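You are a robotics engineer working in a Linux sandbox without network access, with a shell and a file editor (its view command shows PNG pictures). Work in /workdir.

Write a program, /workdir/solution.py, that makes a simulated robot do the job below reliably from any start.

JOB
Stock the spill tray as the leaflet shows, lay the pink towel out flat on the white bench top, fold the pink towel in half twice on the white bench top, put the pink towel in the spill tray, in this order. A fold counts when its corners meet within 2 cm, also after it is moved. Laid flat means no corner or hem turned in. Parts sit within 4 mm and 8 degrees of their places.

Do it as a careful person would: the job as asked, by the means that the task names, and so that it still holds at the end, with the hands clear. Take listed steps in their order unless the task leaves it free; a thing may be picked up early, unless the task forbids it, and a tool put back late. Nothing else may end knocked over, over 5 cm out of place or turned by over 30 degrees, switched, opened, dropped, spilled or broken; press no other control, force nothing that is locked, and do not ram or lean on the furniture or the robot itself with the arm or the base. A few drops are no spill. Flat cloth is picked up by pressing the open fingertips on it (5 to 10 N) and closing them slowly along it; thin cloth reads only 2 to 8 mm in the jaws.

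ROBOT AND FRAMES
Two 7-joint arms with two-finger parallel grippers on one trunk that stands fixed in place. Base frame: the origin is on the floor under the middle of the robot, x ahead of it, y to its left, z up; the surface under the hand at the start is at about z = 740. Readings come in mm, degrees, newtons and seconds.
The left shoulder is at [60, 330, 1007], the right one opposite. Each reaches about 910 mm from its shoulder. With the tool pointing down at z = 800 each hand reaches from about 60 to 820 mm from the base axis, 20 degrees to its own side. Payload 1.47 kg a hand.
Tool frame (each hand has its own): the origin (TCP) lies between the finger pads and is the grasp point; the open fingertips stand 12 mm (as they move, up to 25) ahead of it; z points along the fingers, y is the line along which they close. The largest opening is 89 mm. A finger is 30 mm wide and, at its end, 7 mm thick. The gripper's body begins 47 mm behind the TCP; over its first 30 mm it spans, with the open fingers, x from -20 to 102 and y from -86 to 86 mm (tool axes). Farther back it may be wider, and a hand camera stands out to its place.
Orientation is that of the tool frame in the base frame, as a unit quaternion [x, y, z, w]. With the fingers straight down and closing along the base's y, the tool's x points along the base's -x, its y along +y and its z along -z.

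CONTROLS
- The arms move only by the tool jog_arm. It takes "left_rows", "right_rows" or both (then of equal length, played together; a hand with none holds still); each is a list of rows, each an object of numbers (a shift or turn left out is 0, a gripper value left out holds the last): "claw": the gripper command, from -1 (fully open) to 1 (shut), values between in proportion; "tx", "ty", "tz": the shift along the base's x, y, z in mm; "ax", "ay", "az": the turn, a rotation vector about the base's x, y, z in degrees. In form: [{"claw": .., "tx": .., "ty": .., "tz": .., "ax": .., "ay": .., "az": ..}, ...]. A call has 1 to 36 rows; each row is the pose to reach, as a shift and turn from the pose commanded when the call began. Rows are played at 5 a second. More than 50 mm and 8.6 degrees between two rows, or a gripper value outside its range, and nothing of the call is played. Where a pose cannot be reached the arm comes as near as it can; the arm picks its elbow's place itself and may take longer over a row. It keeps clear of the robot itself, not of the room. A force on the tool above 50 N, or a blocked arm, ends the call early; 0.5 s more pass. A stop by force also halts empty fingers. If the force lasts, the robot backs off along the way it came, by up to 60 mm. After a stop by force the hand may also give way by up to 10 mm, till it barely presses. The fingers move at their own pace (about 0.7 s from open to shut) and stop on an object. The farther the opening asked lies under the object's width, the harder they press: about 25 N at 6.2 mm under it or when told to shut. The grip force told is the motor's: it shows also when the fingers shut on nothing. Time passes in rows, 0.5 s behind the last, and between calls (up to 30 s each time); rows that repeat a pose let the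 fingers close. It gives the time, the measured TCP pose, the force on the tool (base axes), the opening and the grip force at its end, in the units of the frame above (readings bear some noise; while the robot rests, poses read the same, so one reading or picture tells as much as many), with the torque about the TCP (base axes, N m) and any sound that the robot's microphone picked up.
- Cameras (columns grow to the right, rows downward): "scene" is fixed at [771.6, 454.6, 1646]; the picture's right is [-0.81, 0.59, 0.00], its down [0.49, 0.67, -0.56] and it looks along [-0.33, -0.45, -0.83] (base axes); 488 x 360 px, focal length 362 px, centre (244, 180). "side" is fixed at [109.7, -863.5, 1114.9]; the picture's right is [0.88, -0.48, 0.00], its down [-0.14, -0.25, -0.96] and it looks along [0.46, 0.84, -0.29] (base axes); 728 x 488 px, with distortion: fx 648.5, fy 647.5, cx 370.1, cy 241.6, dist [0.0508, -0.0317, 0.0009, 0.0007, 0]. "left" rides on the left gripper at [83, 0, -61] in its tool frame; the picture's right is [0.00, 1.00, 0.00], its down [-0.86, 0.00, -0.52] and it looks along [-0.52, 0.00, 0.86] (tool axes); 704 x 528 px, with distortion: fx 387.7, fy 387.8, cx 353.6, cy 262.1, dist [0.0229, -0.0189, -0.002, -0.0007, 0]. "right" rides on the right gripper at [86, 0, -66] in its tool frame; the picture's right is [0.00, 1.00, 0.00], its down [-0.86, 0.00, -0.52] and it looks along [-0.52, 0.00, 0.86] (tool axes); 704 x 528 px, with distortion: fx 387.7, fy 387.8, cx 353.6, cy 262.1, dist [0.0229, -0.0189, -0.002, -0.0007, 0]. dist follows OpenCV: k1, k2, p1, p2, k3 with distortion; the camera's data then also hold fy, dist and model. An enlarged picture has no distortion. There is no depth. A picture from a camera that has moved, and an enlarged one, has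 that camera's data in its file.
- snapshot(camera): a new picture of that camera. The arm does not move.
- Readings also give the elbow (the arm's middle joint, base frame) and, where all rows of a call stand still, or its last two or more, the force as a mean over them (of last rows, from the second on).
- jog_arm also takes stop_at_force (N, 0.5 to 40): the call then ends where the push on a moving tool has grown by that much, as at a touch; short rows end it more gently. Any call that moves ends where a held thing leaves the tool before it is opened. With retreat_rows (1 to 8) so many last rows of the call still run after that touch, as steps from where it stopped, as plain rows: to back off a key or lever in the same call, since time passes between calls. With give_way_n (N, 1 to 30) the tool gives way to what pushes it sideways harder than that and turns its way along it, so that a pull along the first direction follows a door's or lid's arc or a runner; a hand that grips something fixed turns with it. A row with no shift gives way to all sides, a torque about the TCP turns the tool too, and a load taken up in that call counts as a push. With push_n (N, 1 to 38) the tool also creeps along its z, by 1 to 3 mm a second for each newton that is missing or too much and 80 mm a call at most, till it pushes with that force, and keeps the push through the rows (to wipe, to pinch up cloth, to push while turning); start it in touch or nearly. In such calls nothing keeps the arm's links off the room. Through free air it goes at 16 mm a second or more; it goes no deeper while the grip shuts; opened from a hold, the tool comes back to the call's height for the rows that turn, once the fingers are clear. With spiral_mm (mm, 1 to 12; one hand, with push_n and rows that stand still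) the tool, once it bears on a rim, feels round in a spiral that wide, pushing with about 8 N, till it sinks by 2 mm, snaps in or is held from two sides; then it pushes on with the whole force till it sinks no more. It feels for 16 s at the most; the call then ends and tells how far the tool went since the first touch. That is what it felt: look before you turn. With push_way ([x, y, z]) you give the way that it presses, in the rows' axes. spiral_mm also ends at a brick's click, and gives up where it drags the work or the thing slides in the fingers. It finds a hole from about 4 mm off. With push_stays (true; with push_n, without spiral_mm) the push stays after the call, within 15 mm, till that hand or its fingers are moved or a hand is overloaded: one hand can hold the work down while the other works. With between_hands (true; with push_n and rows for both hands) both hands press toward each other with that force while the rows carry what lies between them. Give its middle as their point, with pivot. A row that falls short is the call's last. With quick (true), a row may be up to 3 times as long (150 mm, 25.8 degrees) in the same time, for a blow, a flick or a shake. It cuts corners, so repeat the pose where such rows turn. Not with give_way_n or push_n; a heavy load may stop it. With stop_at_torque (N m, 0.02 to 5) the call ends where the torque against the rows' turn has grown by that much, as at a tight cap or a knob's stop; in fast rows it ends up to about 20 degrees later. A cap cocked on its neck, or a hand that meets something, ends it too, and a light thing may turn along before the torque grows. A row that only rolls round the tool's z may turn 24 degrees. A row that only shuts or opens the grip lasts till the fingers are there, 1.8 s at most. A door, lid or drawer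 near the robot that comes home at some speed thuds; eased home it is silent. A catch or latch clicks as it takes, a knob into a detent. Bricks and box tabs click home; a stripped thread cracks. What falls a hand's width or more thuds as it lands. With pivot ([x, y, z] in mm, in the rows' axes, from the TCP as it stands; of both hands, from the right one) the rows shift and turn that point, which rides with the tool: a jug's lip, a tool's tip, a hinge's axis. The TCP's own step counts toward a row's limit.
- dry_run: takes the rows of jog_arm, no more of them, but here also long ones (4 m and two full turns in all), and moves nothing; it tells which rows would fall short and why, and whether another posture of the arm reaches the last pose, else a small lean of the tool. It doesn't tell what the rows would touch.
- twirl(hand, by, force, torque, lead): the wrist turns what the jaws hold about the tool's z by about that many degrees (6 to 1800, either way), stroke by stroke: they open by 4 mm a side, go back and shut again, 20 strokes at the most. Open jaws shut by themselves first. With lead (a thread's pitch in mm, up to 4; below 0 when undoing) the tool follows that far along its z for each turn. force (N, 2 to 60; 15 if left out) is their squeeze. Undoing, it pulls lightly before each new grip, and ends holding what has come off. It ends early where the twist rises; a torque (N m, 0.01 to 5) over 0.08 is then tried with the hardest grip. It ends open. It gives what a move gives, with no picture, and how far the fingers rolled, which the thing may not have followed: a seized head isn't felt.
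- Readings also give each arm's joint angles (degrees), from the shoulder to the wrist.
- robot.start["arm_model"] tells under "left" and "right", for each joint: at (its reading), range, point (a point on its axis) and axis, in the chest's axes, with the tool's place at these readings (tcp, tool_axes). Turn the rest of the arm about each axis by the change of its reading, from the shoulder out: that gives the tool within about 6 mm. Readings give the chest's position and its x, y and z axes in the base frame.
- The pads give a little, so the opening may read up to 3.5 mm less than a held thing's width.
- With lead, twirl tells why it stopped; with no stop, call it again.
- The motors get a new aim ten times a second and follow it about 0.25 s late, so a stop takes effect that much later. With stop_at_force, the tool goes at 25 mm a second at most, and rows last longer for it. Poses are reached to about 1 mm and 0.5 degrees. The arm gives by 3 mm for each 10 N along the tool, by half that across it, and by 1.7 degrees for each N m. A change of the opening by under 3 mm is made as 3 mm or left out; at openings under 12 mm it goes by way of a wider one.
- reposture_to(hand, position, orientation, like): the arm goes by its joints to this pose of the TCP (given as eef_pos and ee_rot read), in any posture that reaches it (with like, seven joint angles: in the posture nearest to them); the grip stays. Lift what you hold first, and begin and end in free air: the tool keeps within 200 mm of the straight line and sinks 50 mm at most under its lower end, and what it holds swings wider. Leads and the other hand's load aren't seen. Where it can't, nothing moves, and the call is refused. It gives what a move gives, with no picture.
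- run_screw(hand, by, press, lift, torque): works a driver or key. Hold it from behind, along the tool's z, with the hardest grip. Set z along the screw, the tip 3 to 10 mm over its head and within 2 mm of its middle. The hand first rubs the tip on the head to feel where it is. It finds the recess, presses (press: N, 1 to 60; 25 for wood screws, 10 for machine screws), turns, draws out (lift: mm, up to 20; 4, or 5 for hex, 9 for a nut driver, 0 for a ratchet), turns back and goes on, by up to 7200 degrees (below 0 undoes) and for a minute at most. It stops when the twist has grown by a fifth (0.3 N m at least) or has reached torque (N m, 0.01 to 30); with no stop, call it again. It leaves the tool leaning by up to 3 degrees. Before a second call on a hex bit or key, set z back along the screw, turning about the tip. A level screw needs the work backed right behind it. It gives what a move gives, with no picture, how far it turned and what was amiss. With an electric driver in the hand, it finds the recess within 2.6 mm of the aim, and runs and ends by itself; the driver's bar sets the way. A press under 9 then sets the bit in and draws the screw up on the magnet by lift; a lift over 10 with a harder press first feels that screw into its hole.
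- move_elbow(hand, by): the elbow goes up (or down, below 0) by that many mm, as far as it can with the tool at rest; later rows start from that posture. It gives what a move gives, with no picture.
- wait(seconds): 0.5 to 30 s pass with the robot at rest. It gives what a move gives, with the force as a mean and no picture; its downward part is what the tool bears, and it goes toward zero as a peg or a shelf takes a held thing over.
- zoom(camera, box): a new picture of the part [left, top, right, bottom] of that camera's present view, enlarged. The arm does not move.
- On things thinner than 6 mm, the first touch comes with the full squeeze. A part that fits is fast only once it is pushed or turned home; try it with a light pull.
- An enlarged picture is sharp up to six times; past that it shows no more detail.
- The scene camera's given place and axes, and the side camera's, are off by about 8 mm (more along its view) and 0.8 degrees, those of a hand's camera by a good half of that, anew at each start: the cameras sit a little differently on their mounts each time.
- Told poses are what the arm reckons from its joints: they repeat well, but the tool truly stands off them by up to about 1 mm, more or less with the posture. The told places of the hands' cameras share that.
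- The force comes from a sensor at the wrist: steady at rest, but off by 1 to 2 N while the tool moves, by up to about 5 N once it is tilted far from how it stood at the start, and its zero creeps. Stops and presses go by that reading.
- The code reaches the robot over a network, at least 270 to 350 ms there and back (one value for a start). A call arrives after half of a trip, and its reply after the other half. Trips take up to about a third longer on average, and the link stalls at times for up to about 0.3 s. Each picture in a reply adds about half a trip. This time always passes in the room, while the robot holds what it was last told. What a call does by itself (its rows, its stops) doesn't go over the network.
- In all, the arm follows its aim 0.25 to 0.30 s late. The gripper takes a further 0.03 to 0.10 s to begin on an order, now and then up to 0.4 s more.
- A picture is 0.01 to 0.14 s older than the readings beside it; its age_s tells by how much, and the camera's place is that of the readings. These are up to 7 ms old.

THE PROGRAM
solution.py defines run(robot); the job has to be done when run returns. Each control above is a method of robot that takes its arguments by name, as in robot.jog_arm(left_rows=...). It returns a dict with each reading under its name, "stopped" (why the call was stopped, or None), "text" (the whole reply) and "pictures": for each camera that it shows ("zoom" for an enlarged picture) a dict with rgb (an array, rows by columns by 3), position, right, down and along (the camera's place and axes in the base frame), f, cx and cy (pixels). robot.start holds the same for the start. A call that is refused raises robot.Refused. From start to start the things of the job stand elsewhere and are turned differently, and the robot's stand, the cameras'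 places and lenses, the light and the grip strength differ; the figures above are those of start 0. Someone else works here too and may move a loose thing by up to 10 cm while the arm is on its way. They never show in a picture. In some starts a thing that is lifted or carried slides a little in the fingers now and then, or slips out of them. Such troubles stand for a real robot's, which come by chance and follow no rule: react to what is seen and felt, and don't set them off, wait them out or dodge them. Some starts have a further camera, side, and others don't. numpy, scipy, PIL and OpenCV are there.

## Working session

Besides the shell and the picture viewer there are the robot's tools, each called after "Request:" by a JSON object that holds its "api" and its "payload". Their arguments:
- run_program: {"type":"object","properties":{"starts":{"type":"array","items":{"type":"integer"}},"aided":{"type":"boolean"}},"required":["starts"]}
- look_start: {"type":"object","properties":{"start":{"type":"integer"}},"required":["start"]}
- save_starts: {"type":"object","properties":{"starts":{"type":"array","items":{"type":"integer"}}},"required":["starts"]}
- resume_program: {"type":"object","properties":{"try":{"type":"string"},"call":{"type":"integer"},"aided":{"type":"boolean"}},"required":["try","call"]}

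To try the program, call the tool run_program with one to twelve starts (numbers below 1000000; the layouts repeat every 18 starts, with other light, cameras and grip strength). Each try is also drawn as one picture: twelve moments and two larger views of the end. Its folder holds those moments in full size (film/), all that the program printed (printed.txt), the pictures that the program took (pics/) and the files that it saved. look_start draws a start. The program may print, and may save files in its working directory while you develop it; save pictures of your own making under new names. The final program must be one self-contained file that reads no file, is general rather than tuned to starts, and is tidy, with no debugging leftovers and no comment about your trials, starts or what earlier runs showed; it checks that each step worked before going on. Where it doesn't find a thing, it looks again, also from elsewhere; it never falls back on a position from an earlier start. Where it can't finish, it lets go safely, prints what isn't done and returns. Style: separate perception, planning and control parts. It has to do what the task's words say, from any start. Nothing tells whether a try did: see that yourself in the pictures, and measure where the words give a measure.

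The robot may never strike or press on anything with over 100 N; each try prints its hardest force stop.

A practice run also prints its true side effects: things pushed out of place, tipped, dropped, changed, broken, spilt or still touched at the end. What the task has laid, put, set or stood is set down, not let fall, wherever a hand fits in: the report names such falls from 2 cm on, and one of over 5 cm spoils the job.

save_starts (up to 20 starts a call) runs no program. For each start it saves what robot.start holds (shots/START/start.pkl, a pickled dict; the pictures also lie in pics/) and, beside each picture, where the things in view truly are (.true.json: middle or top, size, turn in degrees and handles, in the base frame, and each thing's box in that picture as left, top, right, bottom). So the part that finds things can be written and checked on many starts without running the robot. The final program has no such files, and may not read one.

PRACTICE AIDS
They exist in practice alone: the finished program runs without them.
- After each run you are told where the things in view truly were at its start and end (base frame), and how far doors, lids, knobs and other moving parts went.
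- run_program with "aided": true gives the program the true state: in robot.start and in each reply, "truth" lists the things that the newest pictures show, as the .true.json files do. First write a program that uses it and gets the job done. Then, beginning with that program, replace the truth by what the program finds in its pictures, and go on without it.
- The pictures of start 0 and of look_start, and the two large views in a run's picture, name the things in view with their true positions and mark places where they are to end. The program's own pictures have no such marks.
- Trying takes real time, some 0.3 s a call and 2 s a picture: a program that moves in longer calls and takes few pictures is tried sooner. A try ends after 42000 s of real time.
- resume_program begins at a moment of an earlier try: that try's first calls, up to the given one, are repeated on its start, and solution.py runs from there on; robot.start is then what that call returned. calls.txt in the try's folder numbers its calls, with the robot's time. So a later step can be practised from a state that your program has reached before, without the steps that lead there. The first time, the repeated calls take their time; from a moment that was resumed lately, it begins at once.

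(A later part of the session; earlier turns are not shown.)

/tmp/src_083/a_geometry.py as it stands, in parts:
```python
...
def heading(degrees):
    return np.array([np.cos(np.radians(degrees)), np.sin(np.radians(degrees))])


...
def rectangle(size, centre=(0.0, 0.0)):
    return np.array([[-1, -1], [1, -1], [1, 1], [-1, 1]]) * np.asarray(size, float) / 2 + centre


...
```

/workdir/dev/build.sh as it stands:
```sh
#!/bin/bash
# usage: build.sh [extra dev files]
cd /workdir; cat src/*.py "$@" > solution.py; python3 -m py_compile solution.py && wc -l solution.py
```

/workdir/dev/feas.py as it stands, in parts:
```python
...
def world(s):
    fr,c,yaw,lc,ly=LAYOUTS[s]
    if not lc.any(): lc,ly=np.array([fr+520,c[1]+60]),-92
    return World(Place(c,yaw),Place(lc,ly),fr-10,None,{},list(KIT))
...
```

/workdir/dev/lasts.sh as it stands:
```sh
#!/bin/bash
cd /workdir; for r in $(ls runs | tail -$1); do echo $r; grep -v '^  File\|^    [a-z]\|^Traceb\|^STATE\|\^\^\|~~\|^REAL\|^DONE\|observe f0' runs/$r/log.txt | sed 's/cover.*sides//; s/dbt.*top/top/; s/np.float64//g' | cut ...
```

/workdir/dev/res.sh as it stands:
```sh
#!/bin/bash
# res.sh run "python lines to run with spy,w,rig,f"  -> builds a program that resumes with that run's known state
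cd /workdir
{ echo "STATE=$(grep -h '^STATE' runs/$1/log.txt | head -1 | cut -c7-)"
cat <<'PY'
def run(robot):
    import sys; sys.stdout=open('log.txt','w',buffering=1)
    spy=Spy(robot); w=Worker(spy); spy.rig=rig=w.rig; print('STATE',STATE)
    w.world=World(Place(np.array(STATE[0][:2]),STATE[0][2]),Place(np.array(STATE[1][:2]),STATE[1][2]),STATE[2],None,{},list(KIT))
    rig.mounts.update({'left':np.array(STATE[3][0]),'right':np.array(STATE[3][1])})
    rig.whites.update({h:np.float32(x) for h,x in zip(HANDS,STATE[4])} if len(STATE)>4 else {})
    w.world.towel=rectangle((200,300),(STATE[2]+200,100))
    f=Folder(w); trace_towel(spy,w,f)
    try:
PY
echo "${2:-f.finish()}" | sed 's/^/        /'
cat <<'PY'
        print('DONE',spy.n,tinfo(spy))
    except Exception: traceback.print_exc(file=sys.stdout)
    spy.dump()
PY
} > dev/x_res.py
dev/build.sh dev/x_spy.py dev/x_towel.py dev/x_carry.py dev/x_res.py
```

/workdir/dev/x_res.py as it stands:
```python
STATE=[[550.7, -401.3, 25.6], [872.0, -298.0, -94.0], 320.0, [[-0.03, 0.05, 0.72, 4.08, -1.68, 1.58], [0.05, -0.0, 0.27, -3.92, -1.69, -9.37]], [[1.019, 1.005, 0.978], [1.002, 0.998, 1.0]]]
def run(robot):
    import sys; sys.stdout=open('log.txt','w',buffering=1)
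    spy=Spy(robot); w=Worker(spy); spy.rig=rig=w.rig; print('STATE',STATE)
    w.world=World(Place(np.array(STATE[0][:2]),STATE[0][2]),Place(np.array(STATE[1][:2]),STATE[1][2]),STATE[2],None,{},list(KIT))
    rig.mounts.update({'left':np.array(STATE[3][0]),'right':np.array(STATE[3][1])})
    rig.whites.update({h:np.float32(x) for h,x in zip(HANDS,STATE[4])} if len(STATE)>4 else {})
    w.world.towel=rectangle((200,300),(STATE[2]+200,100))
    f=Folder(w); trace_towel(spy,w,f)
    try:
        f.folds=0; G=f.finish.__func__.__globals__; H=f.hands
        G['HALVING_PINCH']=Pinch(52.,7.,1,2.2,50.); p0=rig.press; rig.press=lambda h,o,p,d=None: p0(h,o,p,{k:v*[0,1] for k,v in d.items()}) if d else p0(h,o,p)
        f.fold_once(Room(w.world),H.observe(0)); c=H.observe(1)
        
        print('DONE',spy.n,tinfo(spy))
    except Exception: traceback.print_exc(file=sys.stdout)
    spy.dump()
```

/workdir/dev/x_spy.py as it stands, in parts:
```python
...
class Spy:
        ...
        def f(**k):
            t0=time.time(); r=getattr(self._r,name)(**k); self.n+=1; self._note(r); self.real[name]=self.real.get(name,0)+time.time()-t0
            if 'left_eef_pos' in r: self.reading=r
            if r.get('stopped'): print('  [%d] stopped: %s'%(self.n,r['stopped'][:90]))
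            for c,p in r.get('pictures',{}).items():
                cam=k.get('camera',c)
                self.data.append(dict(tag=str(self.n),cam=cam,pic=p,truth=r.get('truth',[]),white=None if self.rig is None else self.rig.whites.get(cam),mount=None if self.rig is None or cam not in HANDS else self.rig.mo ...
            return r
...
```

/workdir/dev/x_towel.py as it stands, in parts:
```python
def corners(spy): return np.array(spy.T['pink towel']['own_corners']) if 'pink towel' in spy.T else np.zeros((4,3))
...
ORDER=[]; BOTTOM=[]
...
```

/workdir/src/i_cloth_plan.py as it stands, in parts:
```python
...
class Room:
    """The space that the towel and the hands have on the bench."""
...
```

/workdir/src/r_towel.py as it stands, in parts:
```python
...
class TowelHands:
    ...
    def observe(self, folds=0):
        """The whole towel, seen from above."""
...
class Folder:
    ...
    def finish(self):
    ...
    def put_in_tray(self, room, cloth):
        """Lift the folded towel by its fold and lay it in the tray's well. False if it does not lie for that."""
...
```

View /workdir/view/a.png

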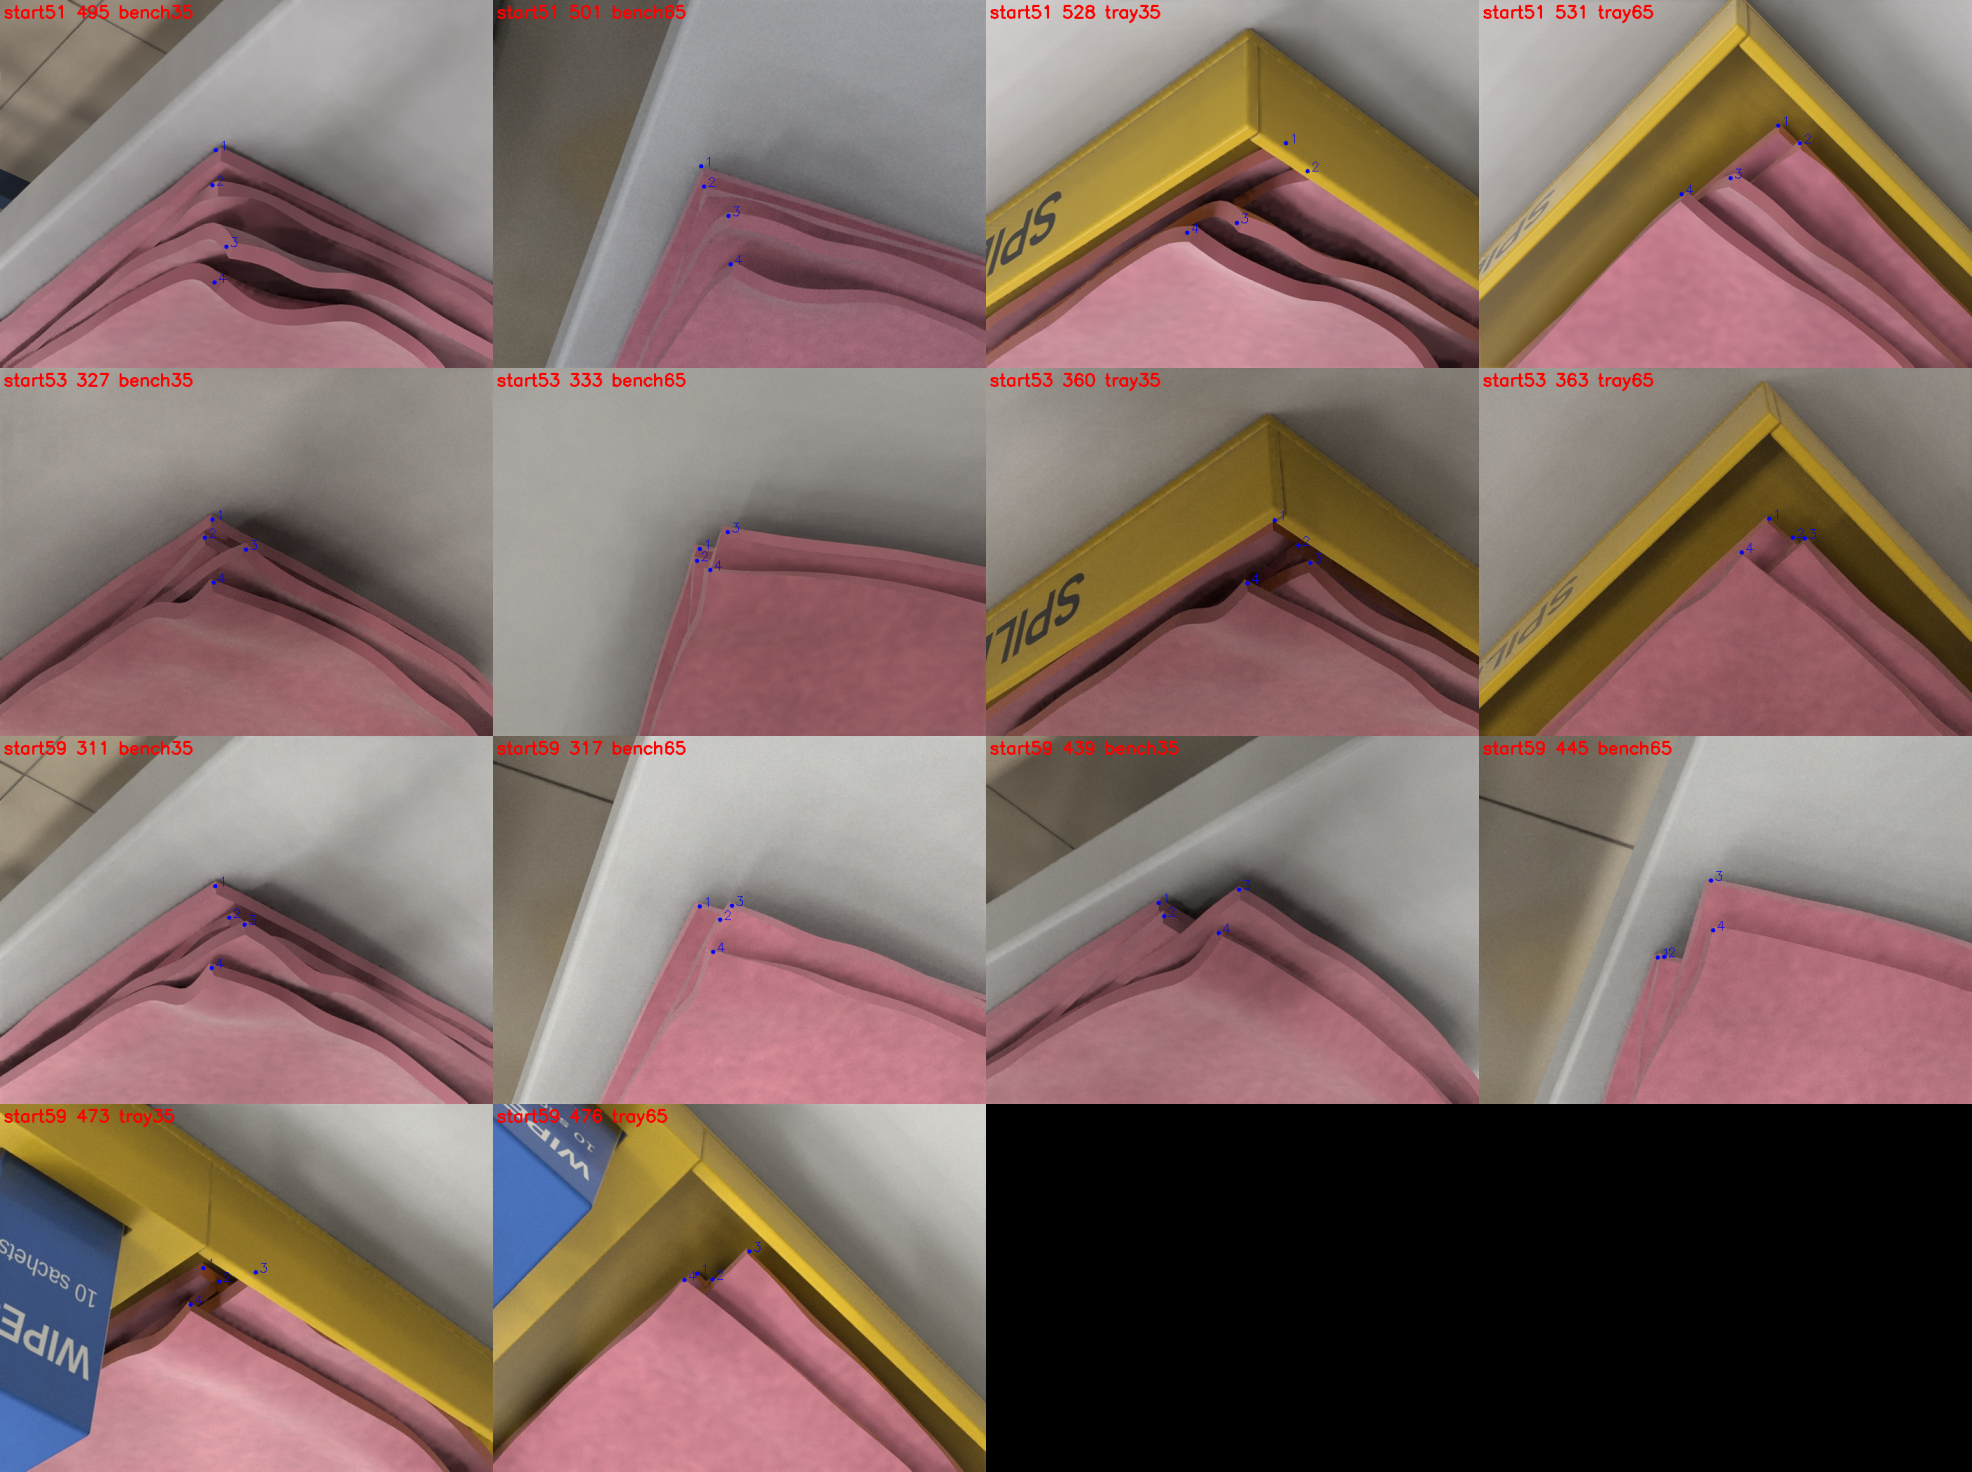

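```bash
cd /workdir && dev/lasts.sh 4; grep -h "lower_edge\|observe f1" runs/090_*/log.txt | sed 's/cover.*mid/mid/; s/sides.*REL/REL/; s/np.float64//g' | cut -c1-130 | sed 's/^ *\[[0-9]* t[0-9]*\]//' | head -45
```

```text
091_start10
  [10] take {'left': '3@46', 'right': '2@44'} {'l': 3.2, 'r': 6.0}
  [12 t790] stretch ('span', 305, 'side', -1.0)
  [16 t800] lower_edge (2, [14, -10], 2, 'seen-true', [[-1, -1], [-2, -1]])
  [19 t802] lower_edge (2, [9, -1], 4, 'seen-true', [[0, -1], [-2, -1]])
  [22] smooth [3.2, 4.8] {'l':[[-30,22,-26],[-53,24,-26]],'r':[[-31,-31,-15],[-51,-43,-23]]}
  [27 t824] observe f1  [369 135 377 136] mis [10  6  3] top 756  REL [[-5, 5], [-17, 0]]
092_start10
  [10] take {'left': '3@10', 'right': '2@8'} {'l': 4.0, 'r': 4.4}
  [15 t792] stretch ('span', 348, 'side', -1.0)
  [19 t802] lower_edge (2, [-5, -14], 4, 'seen-true', [[-1, -2], [-2, -1]])
  [22 t804] lower_edge (2, [0, 1], 4, 'seen-true', [[-0, -1], [-3, -0]])
  [25] smooth [4.0, 4.4] {'l':[[-8,5,-14],[-20,7,-22]],'r':[[-4,-5,-8],[-4,-5,-8]]}
  [30 t827] observe f1  [369 132 379 135] mis [10  9  3] top 766  REL [[-8, 15], [-15, 3]]
093_start10
  [9] press {'l': (0.0, (768.5), (6.03)), 'r': (6.0, (768.4), (5.9))}
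  [12] take FAILED {'left': '3@48', 'right': '2@45'} {'left': array([404., 288., 876.]), 'right': array([403., -23., 874.])}
<run_path>.Mishap
094_start10
  [10] take {'left': '3@51', 'right': '2@49'} {'l': 3.6, 'r': 6.4}
  [12 t791] stretch ('span', 297, 'side', -1.0)
  [16 t800] lower_edge (1, [-14, -32], 6, 'seen-true', [[-1, -2], [-23, -4]])
  [19 t803] lower_edge (2, [11, 2], 9, 'seen-true', [[-1, 0], [-3, -1]])
  [22] smooth [3.6, 6.0] {'l':[[-45,21,-25],[-48,28,-26]],'r':[[-26,-37,-12],[-36,-44,-23]]}
  [27 t823] observe f1  [372 138 375 137] mis [7 4 5] top 756  REL [[5, 8], [0, 2]]
 observe f1 mid [437 218] ang -3 REL [[12, 14], [2, -3]]
 observe f1 mid [437 200] ang 4 REL [[-3, 16], [-9, 6]]
 observe f1 mid [430 225] ang -5 REL [[4, 6], [-1, -2]]
 observe f1 mid [427 210] ang 11 REL [[3, 20], [-3, 8]]
 observe f1 mid [436 198] ang 5 REL [[3, 10], [1, -3]]
 observe f1 mid [449 191] ang 5 REL [[1, 7], [-6, -5]]
 observe f1 mid [445 233] ang -6 REL [[-5, 11], [0, -8]]
 observe f1 mid [440 231] ang -12 REL [[4, 15], [-2, -2]]
 observe f1 mid [441 217] ang -7 REL [[4, 11], [-3, -4]]
 observe f1 mid [428 237] ang -5 REL [[2, 13], [2, -2]]
 observe f1 mid [446 201] ang 1 REL [[-2, 10], [3, 0]]
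 observe f1 mid [442 220] ang -7 REL [[3, 12], [0, 2]]
 observe f1 mid [434 227] ang -3 REL [[5, 9], [5, -10]]
 observe f1 mid [418 197] ang 4 REL [[-7, 10], [2, -1]]
 observe f1 mid [397 278] ang 14 REL [[21, 14], [1, 17]]
 observe f1 mid [446 239] ang -5 REL [[1, 14], [-3, 0]]
 observe f1 mid [428 199] ang 5 REL [[4, 12], [0, 3]]
```

```bash
cd /workdir && cat dev/sq.py; python dev/sq.py '090_*' | cut -c1-330 | head -40
```

```text
"""sq.py runs : one compact line per start of the towel steps"""
import re,sys,glob
for run in [r for a in sys.argv[1:] for r in sorted(glob.glob('/workdir/runs/'+a),key=lambda r:int(r.split('start')[1]))]:
    log=open(run+'/log.txt').read(); out=[]
    for l in log[log.find('STATE'):].splitlines():
        m=re.search(r'\[(\d+) t\d+\] observe f(\d) cover (\S+).*sides \[(.*?)\] mis \[(.*?)\] dbt (\S+)',l)
        if m:
            rel=re.search(r'REL (.*)',l); c=float(m[3])
            out.append('\n   @%s f%s %s %s'%(m[1],m[2],','.join(m[4].split()),re.sub(r'z\[.*?\]|well.*| ',lambda m:'W' if m[0][0]=='w' else '',rel[1]).replace('],[','|').replace('[[','').replace(']]',' ') if rel else '') if m[2]!='0' else '@%s:%s'%(m[1],m[3][1:] if c<1 else m[3])+('')); continue
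        m=re.search(r'take( FAILED)? \{(.*?)\}',l)
        if m: out.append(('FAIL' if m[1] else '')+'['+' '.join(re.findall(r"'(\d@\d+)'",m[2]))+']'); continue
        m=re.search(r"stretch \('span', (\d+), 'side', (\S)",l)
        if m: out.append('s'+m[1]+('-' if m[2]=='-' else '+')); continue
        if l.startswith('PAR'): out.append(re.sub(r"[' :,]|\.0\b",'',l.split(' ',2)[2]))
        elif re.match('  (REJECTED|NO PLAN|cannot|out of)',l): out.append(l.strip())
        elif 'follow_end' in l: out.append('fe'+l.split('],',1)[1].replace(' ',''))
        elif 'shake_out' in l: out.append('T')
        elif 'LOST' in l: out.append('LOST'+''.join(re.findall(r"'(\w)': \(0\.",l)))
        elif 'scoop' in l and ' t' in l: out.append('scoop'+l.split('scoop')[1].split(',')[0][2:])
        elif re.search(r"press \{'\w': \(0\.",l): out.append('miss')
        elif re.search('Error|Trouble|Refused|DONE',l) and not l.startswith('  '): out.append(l[:60] if 'DONE' not in l else 'DONE')
    print(run.split('start')[1]+':',*out)
48: @204:.34 [1@17] T @218:.45 [0@19 3@19] s217+ @240:.91 [1@19 2@17] s246- @260:.98 [0@19 3@17] LOST @280:.50 [0@18 2@20] s442- @315:.58 [1@20 2@17] s237+ @335:.94 [2@18 3@16] s332+ @356:1.00 {a3g25lean38back0} [1@16 0@17] s352- @384:.44 FAIL[1@16 3@16] @402:.44 [1@17 3@17] s415- @434:.51 [1@20 3@20] s415- @466:.60 [2@19 3@20] 
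49: @150:.40 [3@20 1@20] s431+ @192:.59 FAIL[2@19 1@9] @210:.59 FAIL[3@19 2@19] @228:.60 FAIL[3@20 2@19] @246:.60 [0@20] T @260:.40 [2@16] T @274:.39 FAIL[2@15 0@18] @292:.39 [0@18] T @306:.57 [0@19 1@17] s332+ @329:.92 [3@19 2@15] s339- @351:1.02 {a9g25lean48back0} [3@17 2@16] s334- @375:.47 [3@16 1@16] s442- @410:.58 [2@19 1@1
   @645 f1 381,138,370,139 12,14|2,-3  [0@109 3@15] KeyError: 'r'
50: @222:.33 [2@20] T @236:.33 [2@13 1@18] s226- @257:.95 [0@18 1@17] s334+ @278:1.01 {a9g25lean38back1} [3@17 2@17] s339- 
   @302 f1 369,133,377,130 -3,16|-9,6  [2@105 2@20] KeyError: 'r'
51: @223:.29 [2@17] T @237:.45 FAIL[2@16] @250:.44 [3@70] T @266:.30 [1@60] T @279:.47 [3@60] T @293:.53 [3@56 2@16] s342+ @317:1.01 {a9g20lean48back0} [0@16 1@19] s343- @344:.47 [0@17 2@17] s442- @379:.52 [3@20 2@18] s325+ @401:.58 [3@20 2@15] s331+ @422:.86 [0@16 1@19] s342- @444:1.02 {a9g25lean48back0} [0@14 1@18] s341- 
   @468 f1 382,139,373,130 4,6|-1,-2  [2@110 1@17] 
   @487 f2 177,134,190,139 -2,-1|-1,-7|-14,-14 max19 
   @522 f2 186,136,179,126 2,-6|-15,4|-28,10 max34W [2@165] T @549:.35 [0@15] T @562:.60 [0@53 1@14] s352+ @585:.94 [3@14 2@18] LOST @606:.33 miss FAIL[3@15] @619:.33 [2@14] T @633:.40 [2@14 0@14] s442+
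52: @181:.37 [1@18] T @195:.43 @207:.43 [3@116] T @221:.31 [0@19] T @236:.37 [0@23 2@43] s419- @281:.50 [0@19 2@19] s442- @316:.42 [1@17 2@11] s238+ @336:.98 [1@12 2@18] s243+ @356:1.02 {a9g20lean48back1} [3@17 2@17] s342- 
   @380 f1 382,123,377,133 3,20|-3,8  REJECTED 1 [0@48 2@41] LOSTl @414:.39 [2@13 0@18] s446- @452:.46 [3@19 0@16] s234+ @472:.93 [3@17 0@14] s258+ @494:1.02 {a3g25lean48back1} [1@17 0@18] s339- @519:.40 [1@21 3@19] s442+ @554:.59 [0@18 3@14] s239+ @574:1.01 {a9g25lean48back0} [2@17 3@17] s338- @601:.43 [2@14 0@15] s442- @636:.5
53: @201:.31 [2@20] T @215:.41 FAIL[2@10] @228:.41 [0@20] T @242:.39 [0@19 1@16] s338+ @266:1.01 {a3g20lean48back0} [3@18 2@16] s338- 
   @290 f1 371,139,380,133 3,10|1,-3  [1@114 2@12] 
   @319 f2 186,139,183,134 -2,1|12,-2|2,1 max14 
   @354 f2 174,128,183,125 2,-7|6,-7|-8,5 max18W [3@46] T @378:.50 [1@13 0@16] s321- @398:.84 FAIL[1@12 0@15] @416:.83 [2@21 3@14] s320+ LOST @438:.43 @450:.42 [0@16] T @464:.42 [0@18 2@62] s414- @496:.49 FAIL[0@10 2@15] @514:.49 FAIL[0@10 2@56] @532:.49 FAIL[0@11 2@17] @550:.49 FAIL[0@8] @563:.49 [2@58] T @577:.52 [2@18 3@20] s
54: @215:.34 [3@15 2@18] s336- @246:1.01 {a3g20lean38back1} [3@18 2@18] s339- @271:.42 [0@67 1@18] s358- @297:.38 [3@15 2@20] s317+ @332:.53 [2@20 1@19] s241+ @352:1.01 {a9g20lean48back1} NO PLAN 0 [2@19 0@17] s442+ @387:.59 [3@19 0@9] s234+ @407:.77 [2@16] T @421:.77 [2@18 0@11] s442- @456:.48 [2@19 3@20] s340+ @478:.98 [1@17 0
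   @542 f1 374,138,379,133 1,7|-6,-5  [0@112 0@30] 
   @561 f2 197,140,173,125 -7,-4|32,-17|9,-5 max41 
   @596 f2 214,120,182,118 -17,2|32,-47|10,-13 max68W REJECTED 2 [1@49] T @610:.56 [3@18] T @624:.46 [3@15 1@37] s442+ @659:.57 [0@19 1@30] s339+ @681:.87 [3@18 2@17] s334- @702:1.00 {a3g25lean48back1} [3@17 2@17] s341-
55: @218:.35 [3@20] T @231:.67 [3@20 1@17] s442+ @266:.57 FAIL[2@20 1@11] @284:.57 FAIL[2@21 1@10] @302:.57 FAIL[2@19 1@10] @320:.58 FAIL[3@15] @333:.58 [3@15] T @347:.53 [3@21] T @361:.48 FAIL[3@18] @374:.48 FAIL[3@16] @387:.48 [1@15] T @401:.51 [2@59 3@17] s280- @425:1.00 {a3g25lean38back0} [2@19 3@15] s334- 
   @448 f1 380,138,372,129 -5,11|0,-8  [3@111 3@10] KeyError: 'r'
56: @219:.31 [2@18] T @233:.58 FAIL[2@8 3@16] @251:.58 FAIL[2@13 0@16] @269:.58 FAIL[2@10 0@16] @287:.58 [3@16] T @301:.46 [3@2 2@15] s346+ @324:1.01 {a9g20lean48back0} [0@16 1@16] s343- 
   @348 f1 380,139,379,123 4,15|-2,-2  REJECTED 1 [0@37 1@47] s323- @382:.66 [0@16 1@17] s351- LOSTr @409:.47 [0@19 2@39] s388+ @438:.58 [3@20 1@20] s442+ @487:.54 [2@20 1@9] s231+ @507:1.00 {a9g25lean48back0} NO PLAN 0 [2@19 1@19] s240+ @527:1.02 {a9g20lean38back0} NO PLAN 0 [0@17 1@15] s341- @549:1.01 {a9g25lean48back1} [0@14 
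   @573 f1 380,140,369,131 4,11|-3,-4  [2@109 1@22] 
   @593 f2 183,129,194,142 -2,-2|18,4|5,6 max20 NO PLAN 2 [0@138] T @621:.41 [3@16 0@14] s233- @643:.83 [1@21 0@15] s331+ @670:1.01 {a9g25lean48back1} [2@17 3@16] s337- 
   @694 f1 380,138,366,134 2,13|2,-2  REJECTED 1 [1@32 3@46] s312- @716:.64 [2@17 3@18] s337-
57: @185:.35 [3@18 2@16] s329- @216:1.00 {a3g25lean38back1} [3@17 2@16] s338- 
   @240 f1 370,138,382,133 -2,10|3,0  [2@109 2@10] KeyError: 'r'
58: @221:.39 [3@16 2@19] s334- @251:1.02 {a9g25lean38back1} [3@14 2@17] s334- @276:.44 [3@21 1@8] s441+ @311:.57 [2@21 1@19] s237+ @331:1.01 {a9g25lean48back0} [0@17 1@18] s333- 
   @354 f1 377,138,371,131 3,12|0,2  [2@110 1@14] 
   @373 f2 171,134,191,141 2,1|3,-3|-5,-7 max10 NO PLAN 2 [2@36] T @402:.55 [2@21 0@14] s424+ @435:.60 [1@22 0@20] s328+ @456:1.01 {a3g25lean48back1} [2@16 3@18] s339- 
   @480 f1 383,140,368,132 5,9|5,-10  REJECTED 1 [2@33 3@49] LOSTr @500:.33 FAIL[2@5] @513:.33 FAIL[3@115] @526:.33 [1@100] T @540:.46 [0@10] T @554:.48 [3@7 2@16] s348- @577:.97 [3@15 2@15] s338- @599:1.02 {a3g20lean48back0} [3@16 2@16] s338- 
   @623 f1 372,132,381,133 -7,10|2,-1  [2@101 2@25] 
   @645 f1 382,142,296,129 21,14|1,17  REJECTED 1 [1@12 0@15] s352- @670:.60 [1@7 0@18] s442-
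59: @171:.30 [2@19] T @185:.32 [2@15 3@17] s332- @218:.82 [0@19 3@17] s240+ @238:1.02 {a9g25lean38back0} NO PLAN 0 [2@19 3@17] s340- @260:1.02 {a9g25lean38back0} [2@17 3@13] s340- 
   @284 f1 382,137,370,135 1,14|-3,0  [0@112 3@11] 
   @303 f2 169,134,191,143 1,-5|8,-4|-4,-3 max12 
   @338 f2 183,140,164,131 3,-10|-9,-6|-23,6 max31W REJECTED 2 [3@48] T @353:.44 [2@19] T @367:.52 [2@21 3@17] s326+ @388:1.02 {a9g20lean48back1} [1@16 0@18] s340- 
   @412 f1 371,134,381,137 4,12|0,3  [3@111 0@23] 
   @431 f2 196,139,187,134 3,0|30,-5|17,-9 max30 
```

```bash
cd /workdir && for r in 48 49 51 52 54 58; do awk '/^PAR/{buf=""} {buf=buf"\n"$0} /MISHAP/{ if (length(buf)<1100) print "'$r'" buf; buf=sprintf("%2000s","")}' runs/090_start$r/log.txt | grep -v "take\|PAR\|stretch" | sed 's/np.float64//g' | cut -c1-200; done; grep -h "centre_below\|lower_edge\|corners_below" runs/090_start5[0-3]/log.txt | cut -c1-150 | head -20
```

```text
48
  [372 t833] corner_below ('l', [-31.0, 14.0], 'dbt', -4.0, 'seen-true', [-4.0, -2.0])
  MISHAP 
48
  MISHAP 
49
  MISHAP 
49
  MISHAP 
51
  [332 t759] corner_below ('l', [10.0, 27.0], 'dbt', -2.2, 'seen-true', [-4.0, 2.0])
  MISHAP 
52
  [371 t871] corner_below ('l', [-36.0, -20.0], 'dbt', -3.5, 'seen-true', [-2.0, 0.0])
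  [372 t871] corner_below ('r', [4.0, -19.0], 'dbt', -2.3, 'seen-true', [-2.0, -1.0])
  [375] smooth [3.6, 4.5] {'l':[[-15,12,-22],[-42,10,-26]],'r':[[-10,-11,-15],[-10,-7,-14]]}
  [380 t893] observe f1 cover 0.50 mid [427 210] ang 11 sides [382 123 377 133] mis [18 10  7] dbt 0.0 | open 0.52 top 766  REL [[3, 20], [-3, 8]]
  REJECTED 1
  [402] stopped: stopped in row 3 (left hand): the held thing left the tool; the commanded pose is now the 
  [402] carry LOST {'l': (0.0, array([ 408.,  291., 1160.]), array([ 408.,  291., 1160.])), 'r': (4.8, array([ 409.,  -31., 1160.]), array([ 408.,  -30., 1160.]))}
  MISHAP 
52
  MISHAP 
52
  [589 t1451] corner_below ('l', [18.0, 29.0], 'dbt', -4.4, 'seen-true', [-3.0, 2.0])
  MISHAP 
54
  MISHAP 
58
  [265 t541] corner_below ('l', [-32.0, -29.0], 'dbt', -3.8, 'seen-true', [-7.0, -1.0])
  MISHAP 
58
  [471 t1068] corner_below ('l', [17.0, 18.0], 'dbt', -4.0, 'seen-true', [-7.0, 0.0])
  [472 t1068] corner_below ('r', [-14.0, 17.0], 'dbt', -4.1, 'seen-true', [-4.0, -1.0])
  [475] smooth [4.4, 3.6] {'l':[[-10,12,-8],[-41,9,-8]],'r':[[-15,-13,-21],[-41,-10,-26]]}
  [480 t1088] observe f1 cover 0.50 mid [434 227] ang -3 sides [383 140 368 132] mis [11 16  9] dbt 1.1 | open 0.51 top 768  REL [[5, 9], [5, -10]]
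  REJECTED 1
  [489] stopped: stopped in row 14 (right hand): the held thing left the tool; the commanded pose is now th
  [489] carry LOST {'l': (7.6, array([ 406.,  324., 1122.]), array([ 408.,  302., 1160.])), 'r': (0.0, array([ 404.,   17., 1120.]), array([ 408.,   -2., 1160.]))}
  MISHAP 
58
  [614 t1456] corner_below ('l', [-32.0, -24.0], 'dbt', -3.5, 'seen-true', [-6.0, 0.0])
  [615 t1456] corner_below ('r', [17.0, -23.0], 'dbt', -1.1, 'seen-true', [-2.0, -0.0])
  [618] smooth [3.6, 4.4] {'l':[[-14,11,-18],[-36,13,-26]],'r':[[-8,-11,-8],[-40,-14,-8]]}
  [623 t1477] observe f1 cover 0.50 mid [418 197] ang 4 sides [372 132 381 133] mis [ 9 13  6] dbt 0.0 | open 0.51 top 768  REL [[-7, 10], [2, -1]]
  MISHAP 
```

```bash
cd /workdir && grep -v '^STATE' runs/089_start10/log.txt | sed 's/cover.*sides//; s/dbt.*top/top/; s/np.float64//g' | cut -c1-170 | tail -12; cat > dev/t1.sh <<'EOF'
#!/bin/bash
cd /workdir; dev/res.sh 048_start10 "f.folds=2; f.fold_faces=heading(-90.); G=f.finish.__func__.__globals__; H=f.hands; w.world.towel=rectangle((140,190),(440,140))
$1
c=H.observe(2); ORDER[:]=list(np.argsort(corners(spy)[:,2])); f.put_in_tray(Room(w.world),c); c=H.observe(2)
$2" >/dev/null
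EOF
chmod +x dev/t1.sh; dev/t1.sh "G['CLAMP']=tuple((np.interp(o,[10,38],[-34,-14]),5.8,38,o) for o in np.arange(58.0,9,-4))"
```

```text
  [14 t795] stretch ('span', 338, 'side', -1.0)
  [16 t803] corner_below ('l', [8.0, -7.0], 'dbt', -3.1, 'seen-true', [-0.0, -1.0])
  [17 t803] corner_below ('r', [21.0, -7.0], 'dbt', -3.1, 'seen-true', [-2.0, -0.0])
  [20] smooth [4.0, 4.8] {'l':[[-15,14,-22],[-27,15,-24]],'r':[[-13,-14,-14],[-25,-13,-11]]}
  [25 t824] observe f1  [371 136 380 131] mis [10  9  2] top 764  REL [[-2, 8], [-3, -3]]
  [33] take {'left': '2@113', 'right': '2@13'} {'l': 10.8, 'r': 6.8}
  [36 t852] follow_edge ({'l': [-16.0, -180.0], 'r': [-20.0, -181.0]}, '[[21,14,0],[18,11,8],[-139,-12,193],[-155,-24,161]]')
  [37] before release [[21,15,0],[18,12,8],[-22,14,45],[-45,3,20]] [ 2. -0.  0.]
  [39] after release [[21,15,0],[18,13,7],[23,16,20],[7,19,26]]
  [44 t875] observe f2  [189 140 171 132] mis [21  7  5] top 774  REL [[-3, -2], [2, 1], [-14, 4]] z[0, 7, 20, 26] max 16
DONE 44 open 0.26 top 774 z[0, 26, 20, 7] d01,12,23,30,02,13 [14, 16, 5, 3, 2, 12]
REAL 331 {'jog_arm': 297, 'snapshot': 21, 'reposture_to': 12} 11 pics
```

Request:
{"api": "resume_program", "payload": {"try": "089_start10", "call": 44, "aided": true}}

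```text
start 10: the program ran to its end; ended at 188 s after 30 calls; force stops 0; side effects: none; picture: runs/095_start10/film.png
truly, at the start (base frame, mm): spill tray middle [552.0, -402.0, 756.0], turned 26.0 degrees; disinfectant bottle middle [763.0, 202.0, 796.0], turned -31.0 degrees; absorbent shaker middle [660.0, 171.0, 785.0], turned 12.0 degrees; glove pack middle [433.0, 369.0, 782.0], turned -27.0 degrees; waste bag roll middle [824.0, 286.0, 787.0], turned -118.0 degrees; wipe pack middle [688.0, 39.0, 777.0], turned -21.0 degrees; pink towel middle [449.0, -66.0, 760.0], its own corners [[476.0, -41.0, 743.0], [507.0, -177.0, 743.0], [361.0, -170.0, 743.0], [433.0, -14.0, 794.0]], 32% lying open; white bench top top [678.0, -130.0, 740.0], turned -90.0 degrees; spill tray top [566.0, -433.0, 744.0], turned 26.0 degrees
truly, at the end (base frame, mm): spill tray middle [552.0, -402.0, 756.0], turned 26.0 degrees; disinfectant bottle middle [488.0, 181.0, 796.0], turned -30.0 degrees; absorbent shaker middle [660.0, 171.0, 785.0], turned 12.0 degrees; glove pack middle [433.0, 369.0, 782.0], turned -27.0 degrees; waste bag roll middle [824.0, 286.0, 787.0], turned -118.0 degrees; wipe pack middle [688.0, 39.0, 777.0], turned -21.0 degrees; pink towel middle [635.0, -406.0, 762.0], its own corners [[688.0, -377.0, 743.0], [492.0, -522.0, 747.0], [638.0, -420.0, 747.0], [678.0, -247.0, 743.0]], 47% lying open; white bench top top [678.0, -130.0, 740.0], turned -90.0 degrees; spill tray top [566.0, -433.0, 744.0], turned 26.0 degrees; leaflet middle [870.0, -298.0, 873.0], turned -95.0 degrees
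```

```bash
cd /workdir && dev/lasts.sh 1
```

```text
095_start10
  [7 t112] observe f2  [211 127 179 141] mis [19 30 18] top 799  REL [[7, -146], [27, -43]]
  [7] unscooped [[-113,31,0],[22,64,0],[18,-82,0],[-140,-13,51]]
  [17] scoop {'r': (7.6, (2.7))}
  [19] scooped [[-118,39,0],[13,42,0],[12,-82,0],[-142,-8,42]]
  [21] hanging [[31,-2,-183],[54,27,-3],[72,-8,-134],[-9,-119,-183]] lean [-0.  0.]
  [22] before release [[-221,2,0],[14,46,5],[-159,20,4],[-269,-119,0]] [0. 0. 0.]
  [24] after release [[-222,3,0],[17,49,4],[-159,20,4],[-269,-119,0]]
  [30 t187] observe f2  [314 112 286  87] mis [122  66   5] top 798  REL [[176, 29], [47, 122]] well 104 [72. -3.]
```

Request:
{"api": "resume_program", "payload": {"try": "089_start10", "call": 379, "aided": true}}

```text
start 10: the program ran to its end; ended at 951 s after 23 calls; force stops 0; side effects: none; picture: runs/096_start10/film.png
truly, at the start (base frame, mm): spill tray middle [552.0, -402.0, 756.0], turned 26.0 degrees; disinfectant bottle middle [763.0, 202.0, 796.0], turned -31.0 degrees; absorbent shaker middle [660.0, 171.0, 785.0], turned 12.0 degrees; glove pack middle [433.0, 369.0, 782.0], turned -27.0 degrees; waste bag roll middle [824.0, 286.0, 787.0], turned -118.0 degrees; wipe pack middle [688.0, 39.0, 777.0], turned -21.0 degrees; pink towel middle [449.0, -66.0, 760.0], its own corners [[476.0, -41.0, 743.0], [507.0, -177.0, 743.0], [361.0, -170.0, 743.0], [433.0, -14.0, 794.0]], 32% lying open; white bench top top [678.0, -130.0, 740.0], turned -90.0 degrees; spill tray top [566.0, -433.0, 744.0], turned 26.0 degrees
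truly, at the end (base frame, mm): spill tray middle [552.0, -402.0, 756.0], turned 26.0 degrees; disinfectant bottle middle [423.0, -354.0, 800.0], turned -64.0 degrees; absorbent shaker middle [472.0, -332.0, 789.0], turned -24.0 degrees; glove pack middle [517.0, -309.0, 786.0], turned -154.0 degrees; waste bag roll middle [554.0, -291.0, 791.0], turned -152.0 degrees; wipe pack middle [596.0, -272.0, 781.0], turned -65.0 degrees; pink towel middle [561.0, -434.0, 757.0], its own corners [[625.0, -329.0, 747.0], [592.0, -333.0, 770.0], [613.0, -337.0, 764.0], [604.0, -337.0, 753.0]], 27% lying open; white bench top top [678.0, -130.0, 740.0], turned -90.0 degrees; spill tray top [566.0, -433.0, 744.0], turned 26.0 degrees; leaflet middle [870.0, -298.0, 873.0], turned -95.0 degrees
```

```bash
cd /workdir && dev/lasts.sh 1
```

```text
096_start10
  [2 t879] observe f2  [185 138 178 136] mis [14  9  9] top 774  REL [[-3, -2], [2, 1], [-14, 3]] z[0, 7, 20, 26] max 16
  [2] unscooped [[-184,-69,0],[-181,-67,7],[-186,-69,20],[-170,-72,26]]
  [12] scoop {'r': (11.2, (6.4))}
  [14] scooped [[-179,-70,0],[-176,-68,6],[-182,-70,19],[-167,-74,23]]
  [16] hanging [[14,-64,-175],[0,-67,-145],[-16,-65,-147],[-33,-73,-123]] lean [-0. -0.]
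  [17] before release [[-186,-68,4],[-164,-69,10],[-172,-65,22],[-154,-79,27]] [1. 1. 0.]
  [19] after release [[-186,-68,4],[-164,-69,10],[-172,-66,21],[-155,-78,27]]
  [23 t950] observe f2  [183 145 161 132] mis [31 20 18] top 783  REL [[-22, 2], [-14, -2], [-31, 11]] z[0, 6, 17, 23] max 33 well -11 [-2.  7.]
```

```bash
cd /workdir && cat >> dev/x_carry.py <<'EOF'
def set_scoop(G,lean,depth,end=None,op=62,up=None):
    up=5.3+(lean-38)*0.09 if up is None else up; end=depth if end is None else end
    G['SCOOP']=((15,60,lean,op),(15,up,lean,op),(-depth,up,lean,op))
    G['CLAMP']=tuple((-np.interp(o,[10,38],[end,depth]),up+.5,lean,o) for o in np.arange(op-4.0,9,-4))
EOF
dev/t1.sh "set_scoop(G,52,14,op=66)"
```

```text
(no output)
```

Request:
{"api": "resume_program", "payload": {"try": "089_start10", "call": 379, "aided": true}}

```text
start 10: the program ran to its end; ended at 953 s after 23 calls; force stops 0; side effects: none; picture: runs/097_start10/film.png
truly, at the start (base frame, mm): spill tray middle [552.0, -402.0, 756.0], turned 26.0 degrees; disinfectant bottle middle [763.0, 202.0, 796.0], turned -31.0 degrees; absorbent shaker middle [660.0, 171.0, 785.0], turned 12.0 degrees; glove pack middle [433.0, 369.0, 782.0], turned -27.0 degrees; waste bag roll middle [824.0, 286.0, 787.0], turned -118.0 degrees; wipe pack middle [688.0, 39.0, 777.0], turned -21.0 degrees; pink towel middle [449.0, -66.0, 760.0], its own corners [[476.0, -41.0, 743.0], [507.0, -177.0, 743.0], [361.0, -170.0, 743.0], [433.0, -14.0, 794.0]], 32% lying open; white bench top top [678.0, -130.0, 740.0], turned -90.0 degrees; spill tray top [566.0, -433.0, 744.0], turned 26.0 degrees
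truly, at the end (base frame, mm): spill tray middle [552.0, -402.0, 756.0], turned 26.0 degrees; disinfectant bottle middle [423.0, -354.0, 800.0], turned -64.0 degrees; absorbent shaker middle [472.0, -332.0, 789.0], turned -24.0 degrees; glove pack middle [517.0, -309.0, 786.0], turned -154.0 degrees; waste bag roll middle [554.0, -291.0, 791.0], turned -152.0 degrees; wipe pack middle [596.0, -272.0, 781.0], turned -65.0 degrees; pink towel middle [574.0, -429.0, 756.0], its own corners [[633.0, -323.0, 747.0], [613.0, -334.0, 769.0], [634.0, -341.0, 764.0], [636.0, -327.0, 754.0]], 27% lying open; white bench top top [678.0, -130.0, 740.0], turned -90.0 degrees; spill tray top [566.0, -433.0, 744.0], turned 26.0 degrees; leaflet middle [870.0, -298.0, 873.0], turned -95.0 degrees
```

```bash
cd /workdir && dev/lasts.sh 1 | tail -7; grep -n "def hand_points" -A22 src/h_plan.py; grep -n "def fingertip_lead" -A5 src/*.py
```

```text
  [2] unscooped [[-183,-68,0],[-180,-67,7],[-185,-69,20],[-170,-72,26]]
  [12] scoop {'r': (12.0, (6.9))}
  [14] scooped [[-173,-72,0],[-169,-69,6],[-172,-71,20],[-154,-75,23]]
  [16] hanging [[29,-64,-182],[16,-63,-179],[-10,-53,-168],[-27,-67,-142]] lean [-0.  0.]
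  [17] before release [[-197,-69,4],[-197,-64,11],[-189,-53,21],[-173,-68,26]] [1. 1. 0.]
  [19] after release [[-196,-70,4],[-197,-65,11],[-189,-53,21],[-173,-68,26]]
  [23 t952] observe f2  [185 122 187 126] mis [20 13 12] top 784  REL [[1, -5], [-7, -17], [-23, -1]] z[0, 7, 17, 22] max 24 well -13 [10.  8.]
92:def hand_points(opening):
93-    """Points that fill a hand, in its tool frame."""
94-    half = opening / 2
95-    parts = [block((-20, 20), (-half - 42, half + 42), (-77, -47)), block((60, 104), (-24, 24), (-85, -47)),
96-             block((-65, 65), (-65, 65), (-300, -90), 33.0)]
97-    for side in (-1, 1):
98-        parts.append(block((-15, 15), (side * half, side * (half + 11)), (-20, fingertip_lead(opening))))
99-        parts.append(block((-15, 15), (side * half, side * (half + 26)), (-47, -25)))
100-    return np.vstack(parts)
101-
102-
103-def in_reach(hand, pose):
104-    fingers = pose.axes[:, 2]
105-    to_shoulder = SHOULDER[hand] - (pose.pos - WRIST_BEHIND_TCP * fingers)
106-    along = to_shoulder @ fingers
107-    span = np.hypot(along, norm(to_shoulder - along * fingers) - WRIST_OFFSET)
108-    return ARM_SPAN[0] < span < ARM_SPAN[1]
109-
110-
111-def middle_yaw(hand, xy):
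112-    """The yaw at which the wrist has the most play."""
113-    return bearing(np.asarray(xy)[:2] - SHOULDER[hand][:2]) + SIDE[hand] * 172.0
114-
src/b_things.py:128:def fingertip_lead(opening):
src/b_things.py-129-    """How far the fingertips stand ahead of the TCP; they advance as the fingers close."""
src/b_things.py-130-    return float(np.interp(opening, [0, 20, 40, 60, 75, 89], [25, 24.7, 23, 19.8, 16.3, 12]))
src/b_things.py-131-
src/b_things.py-132-
src/b_things.py-133-def finger_solids(opening):
```

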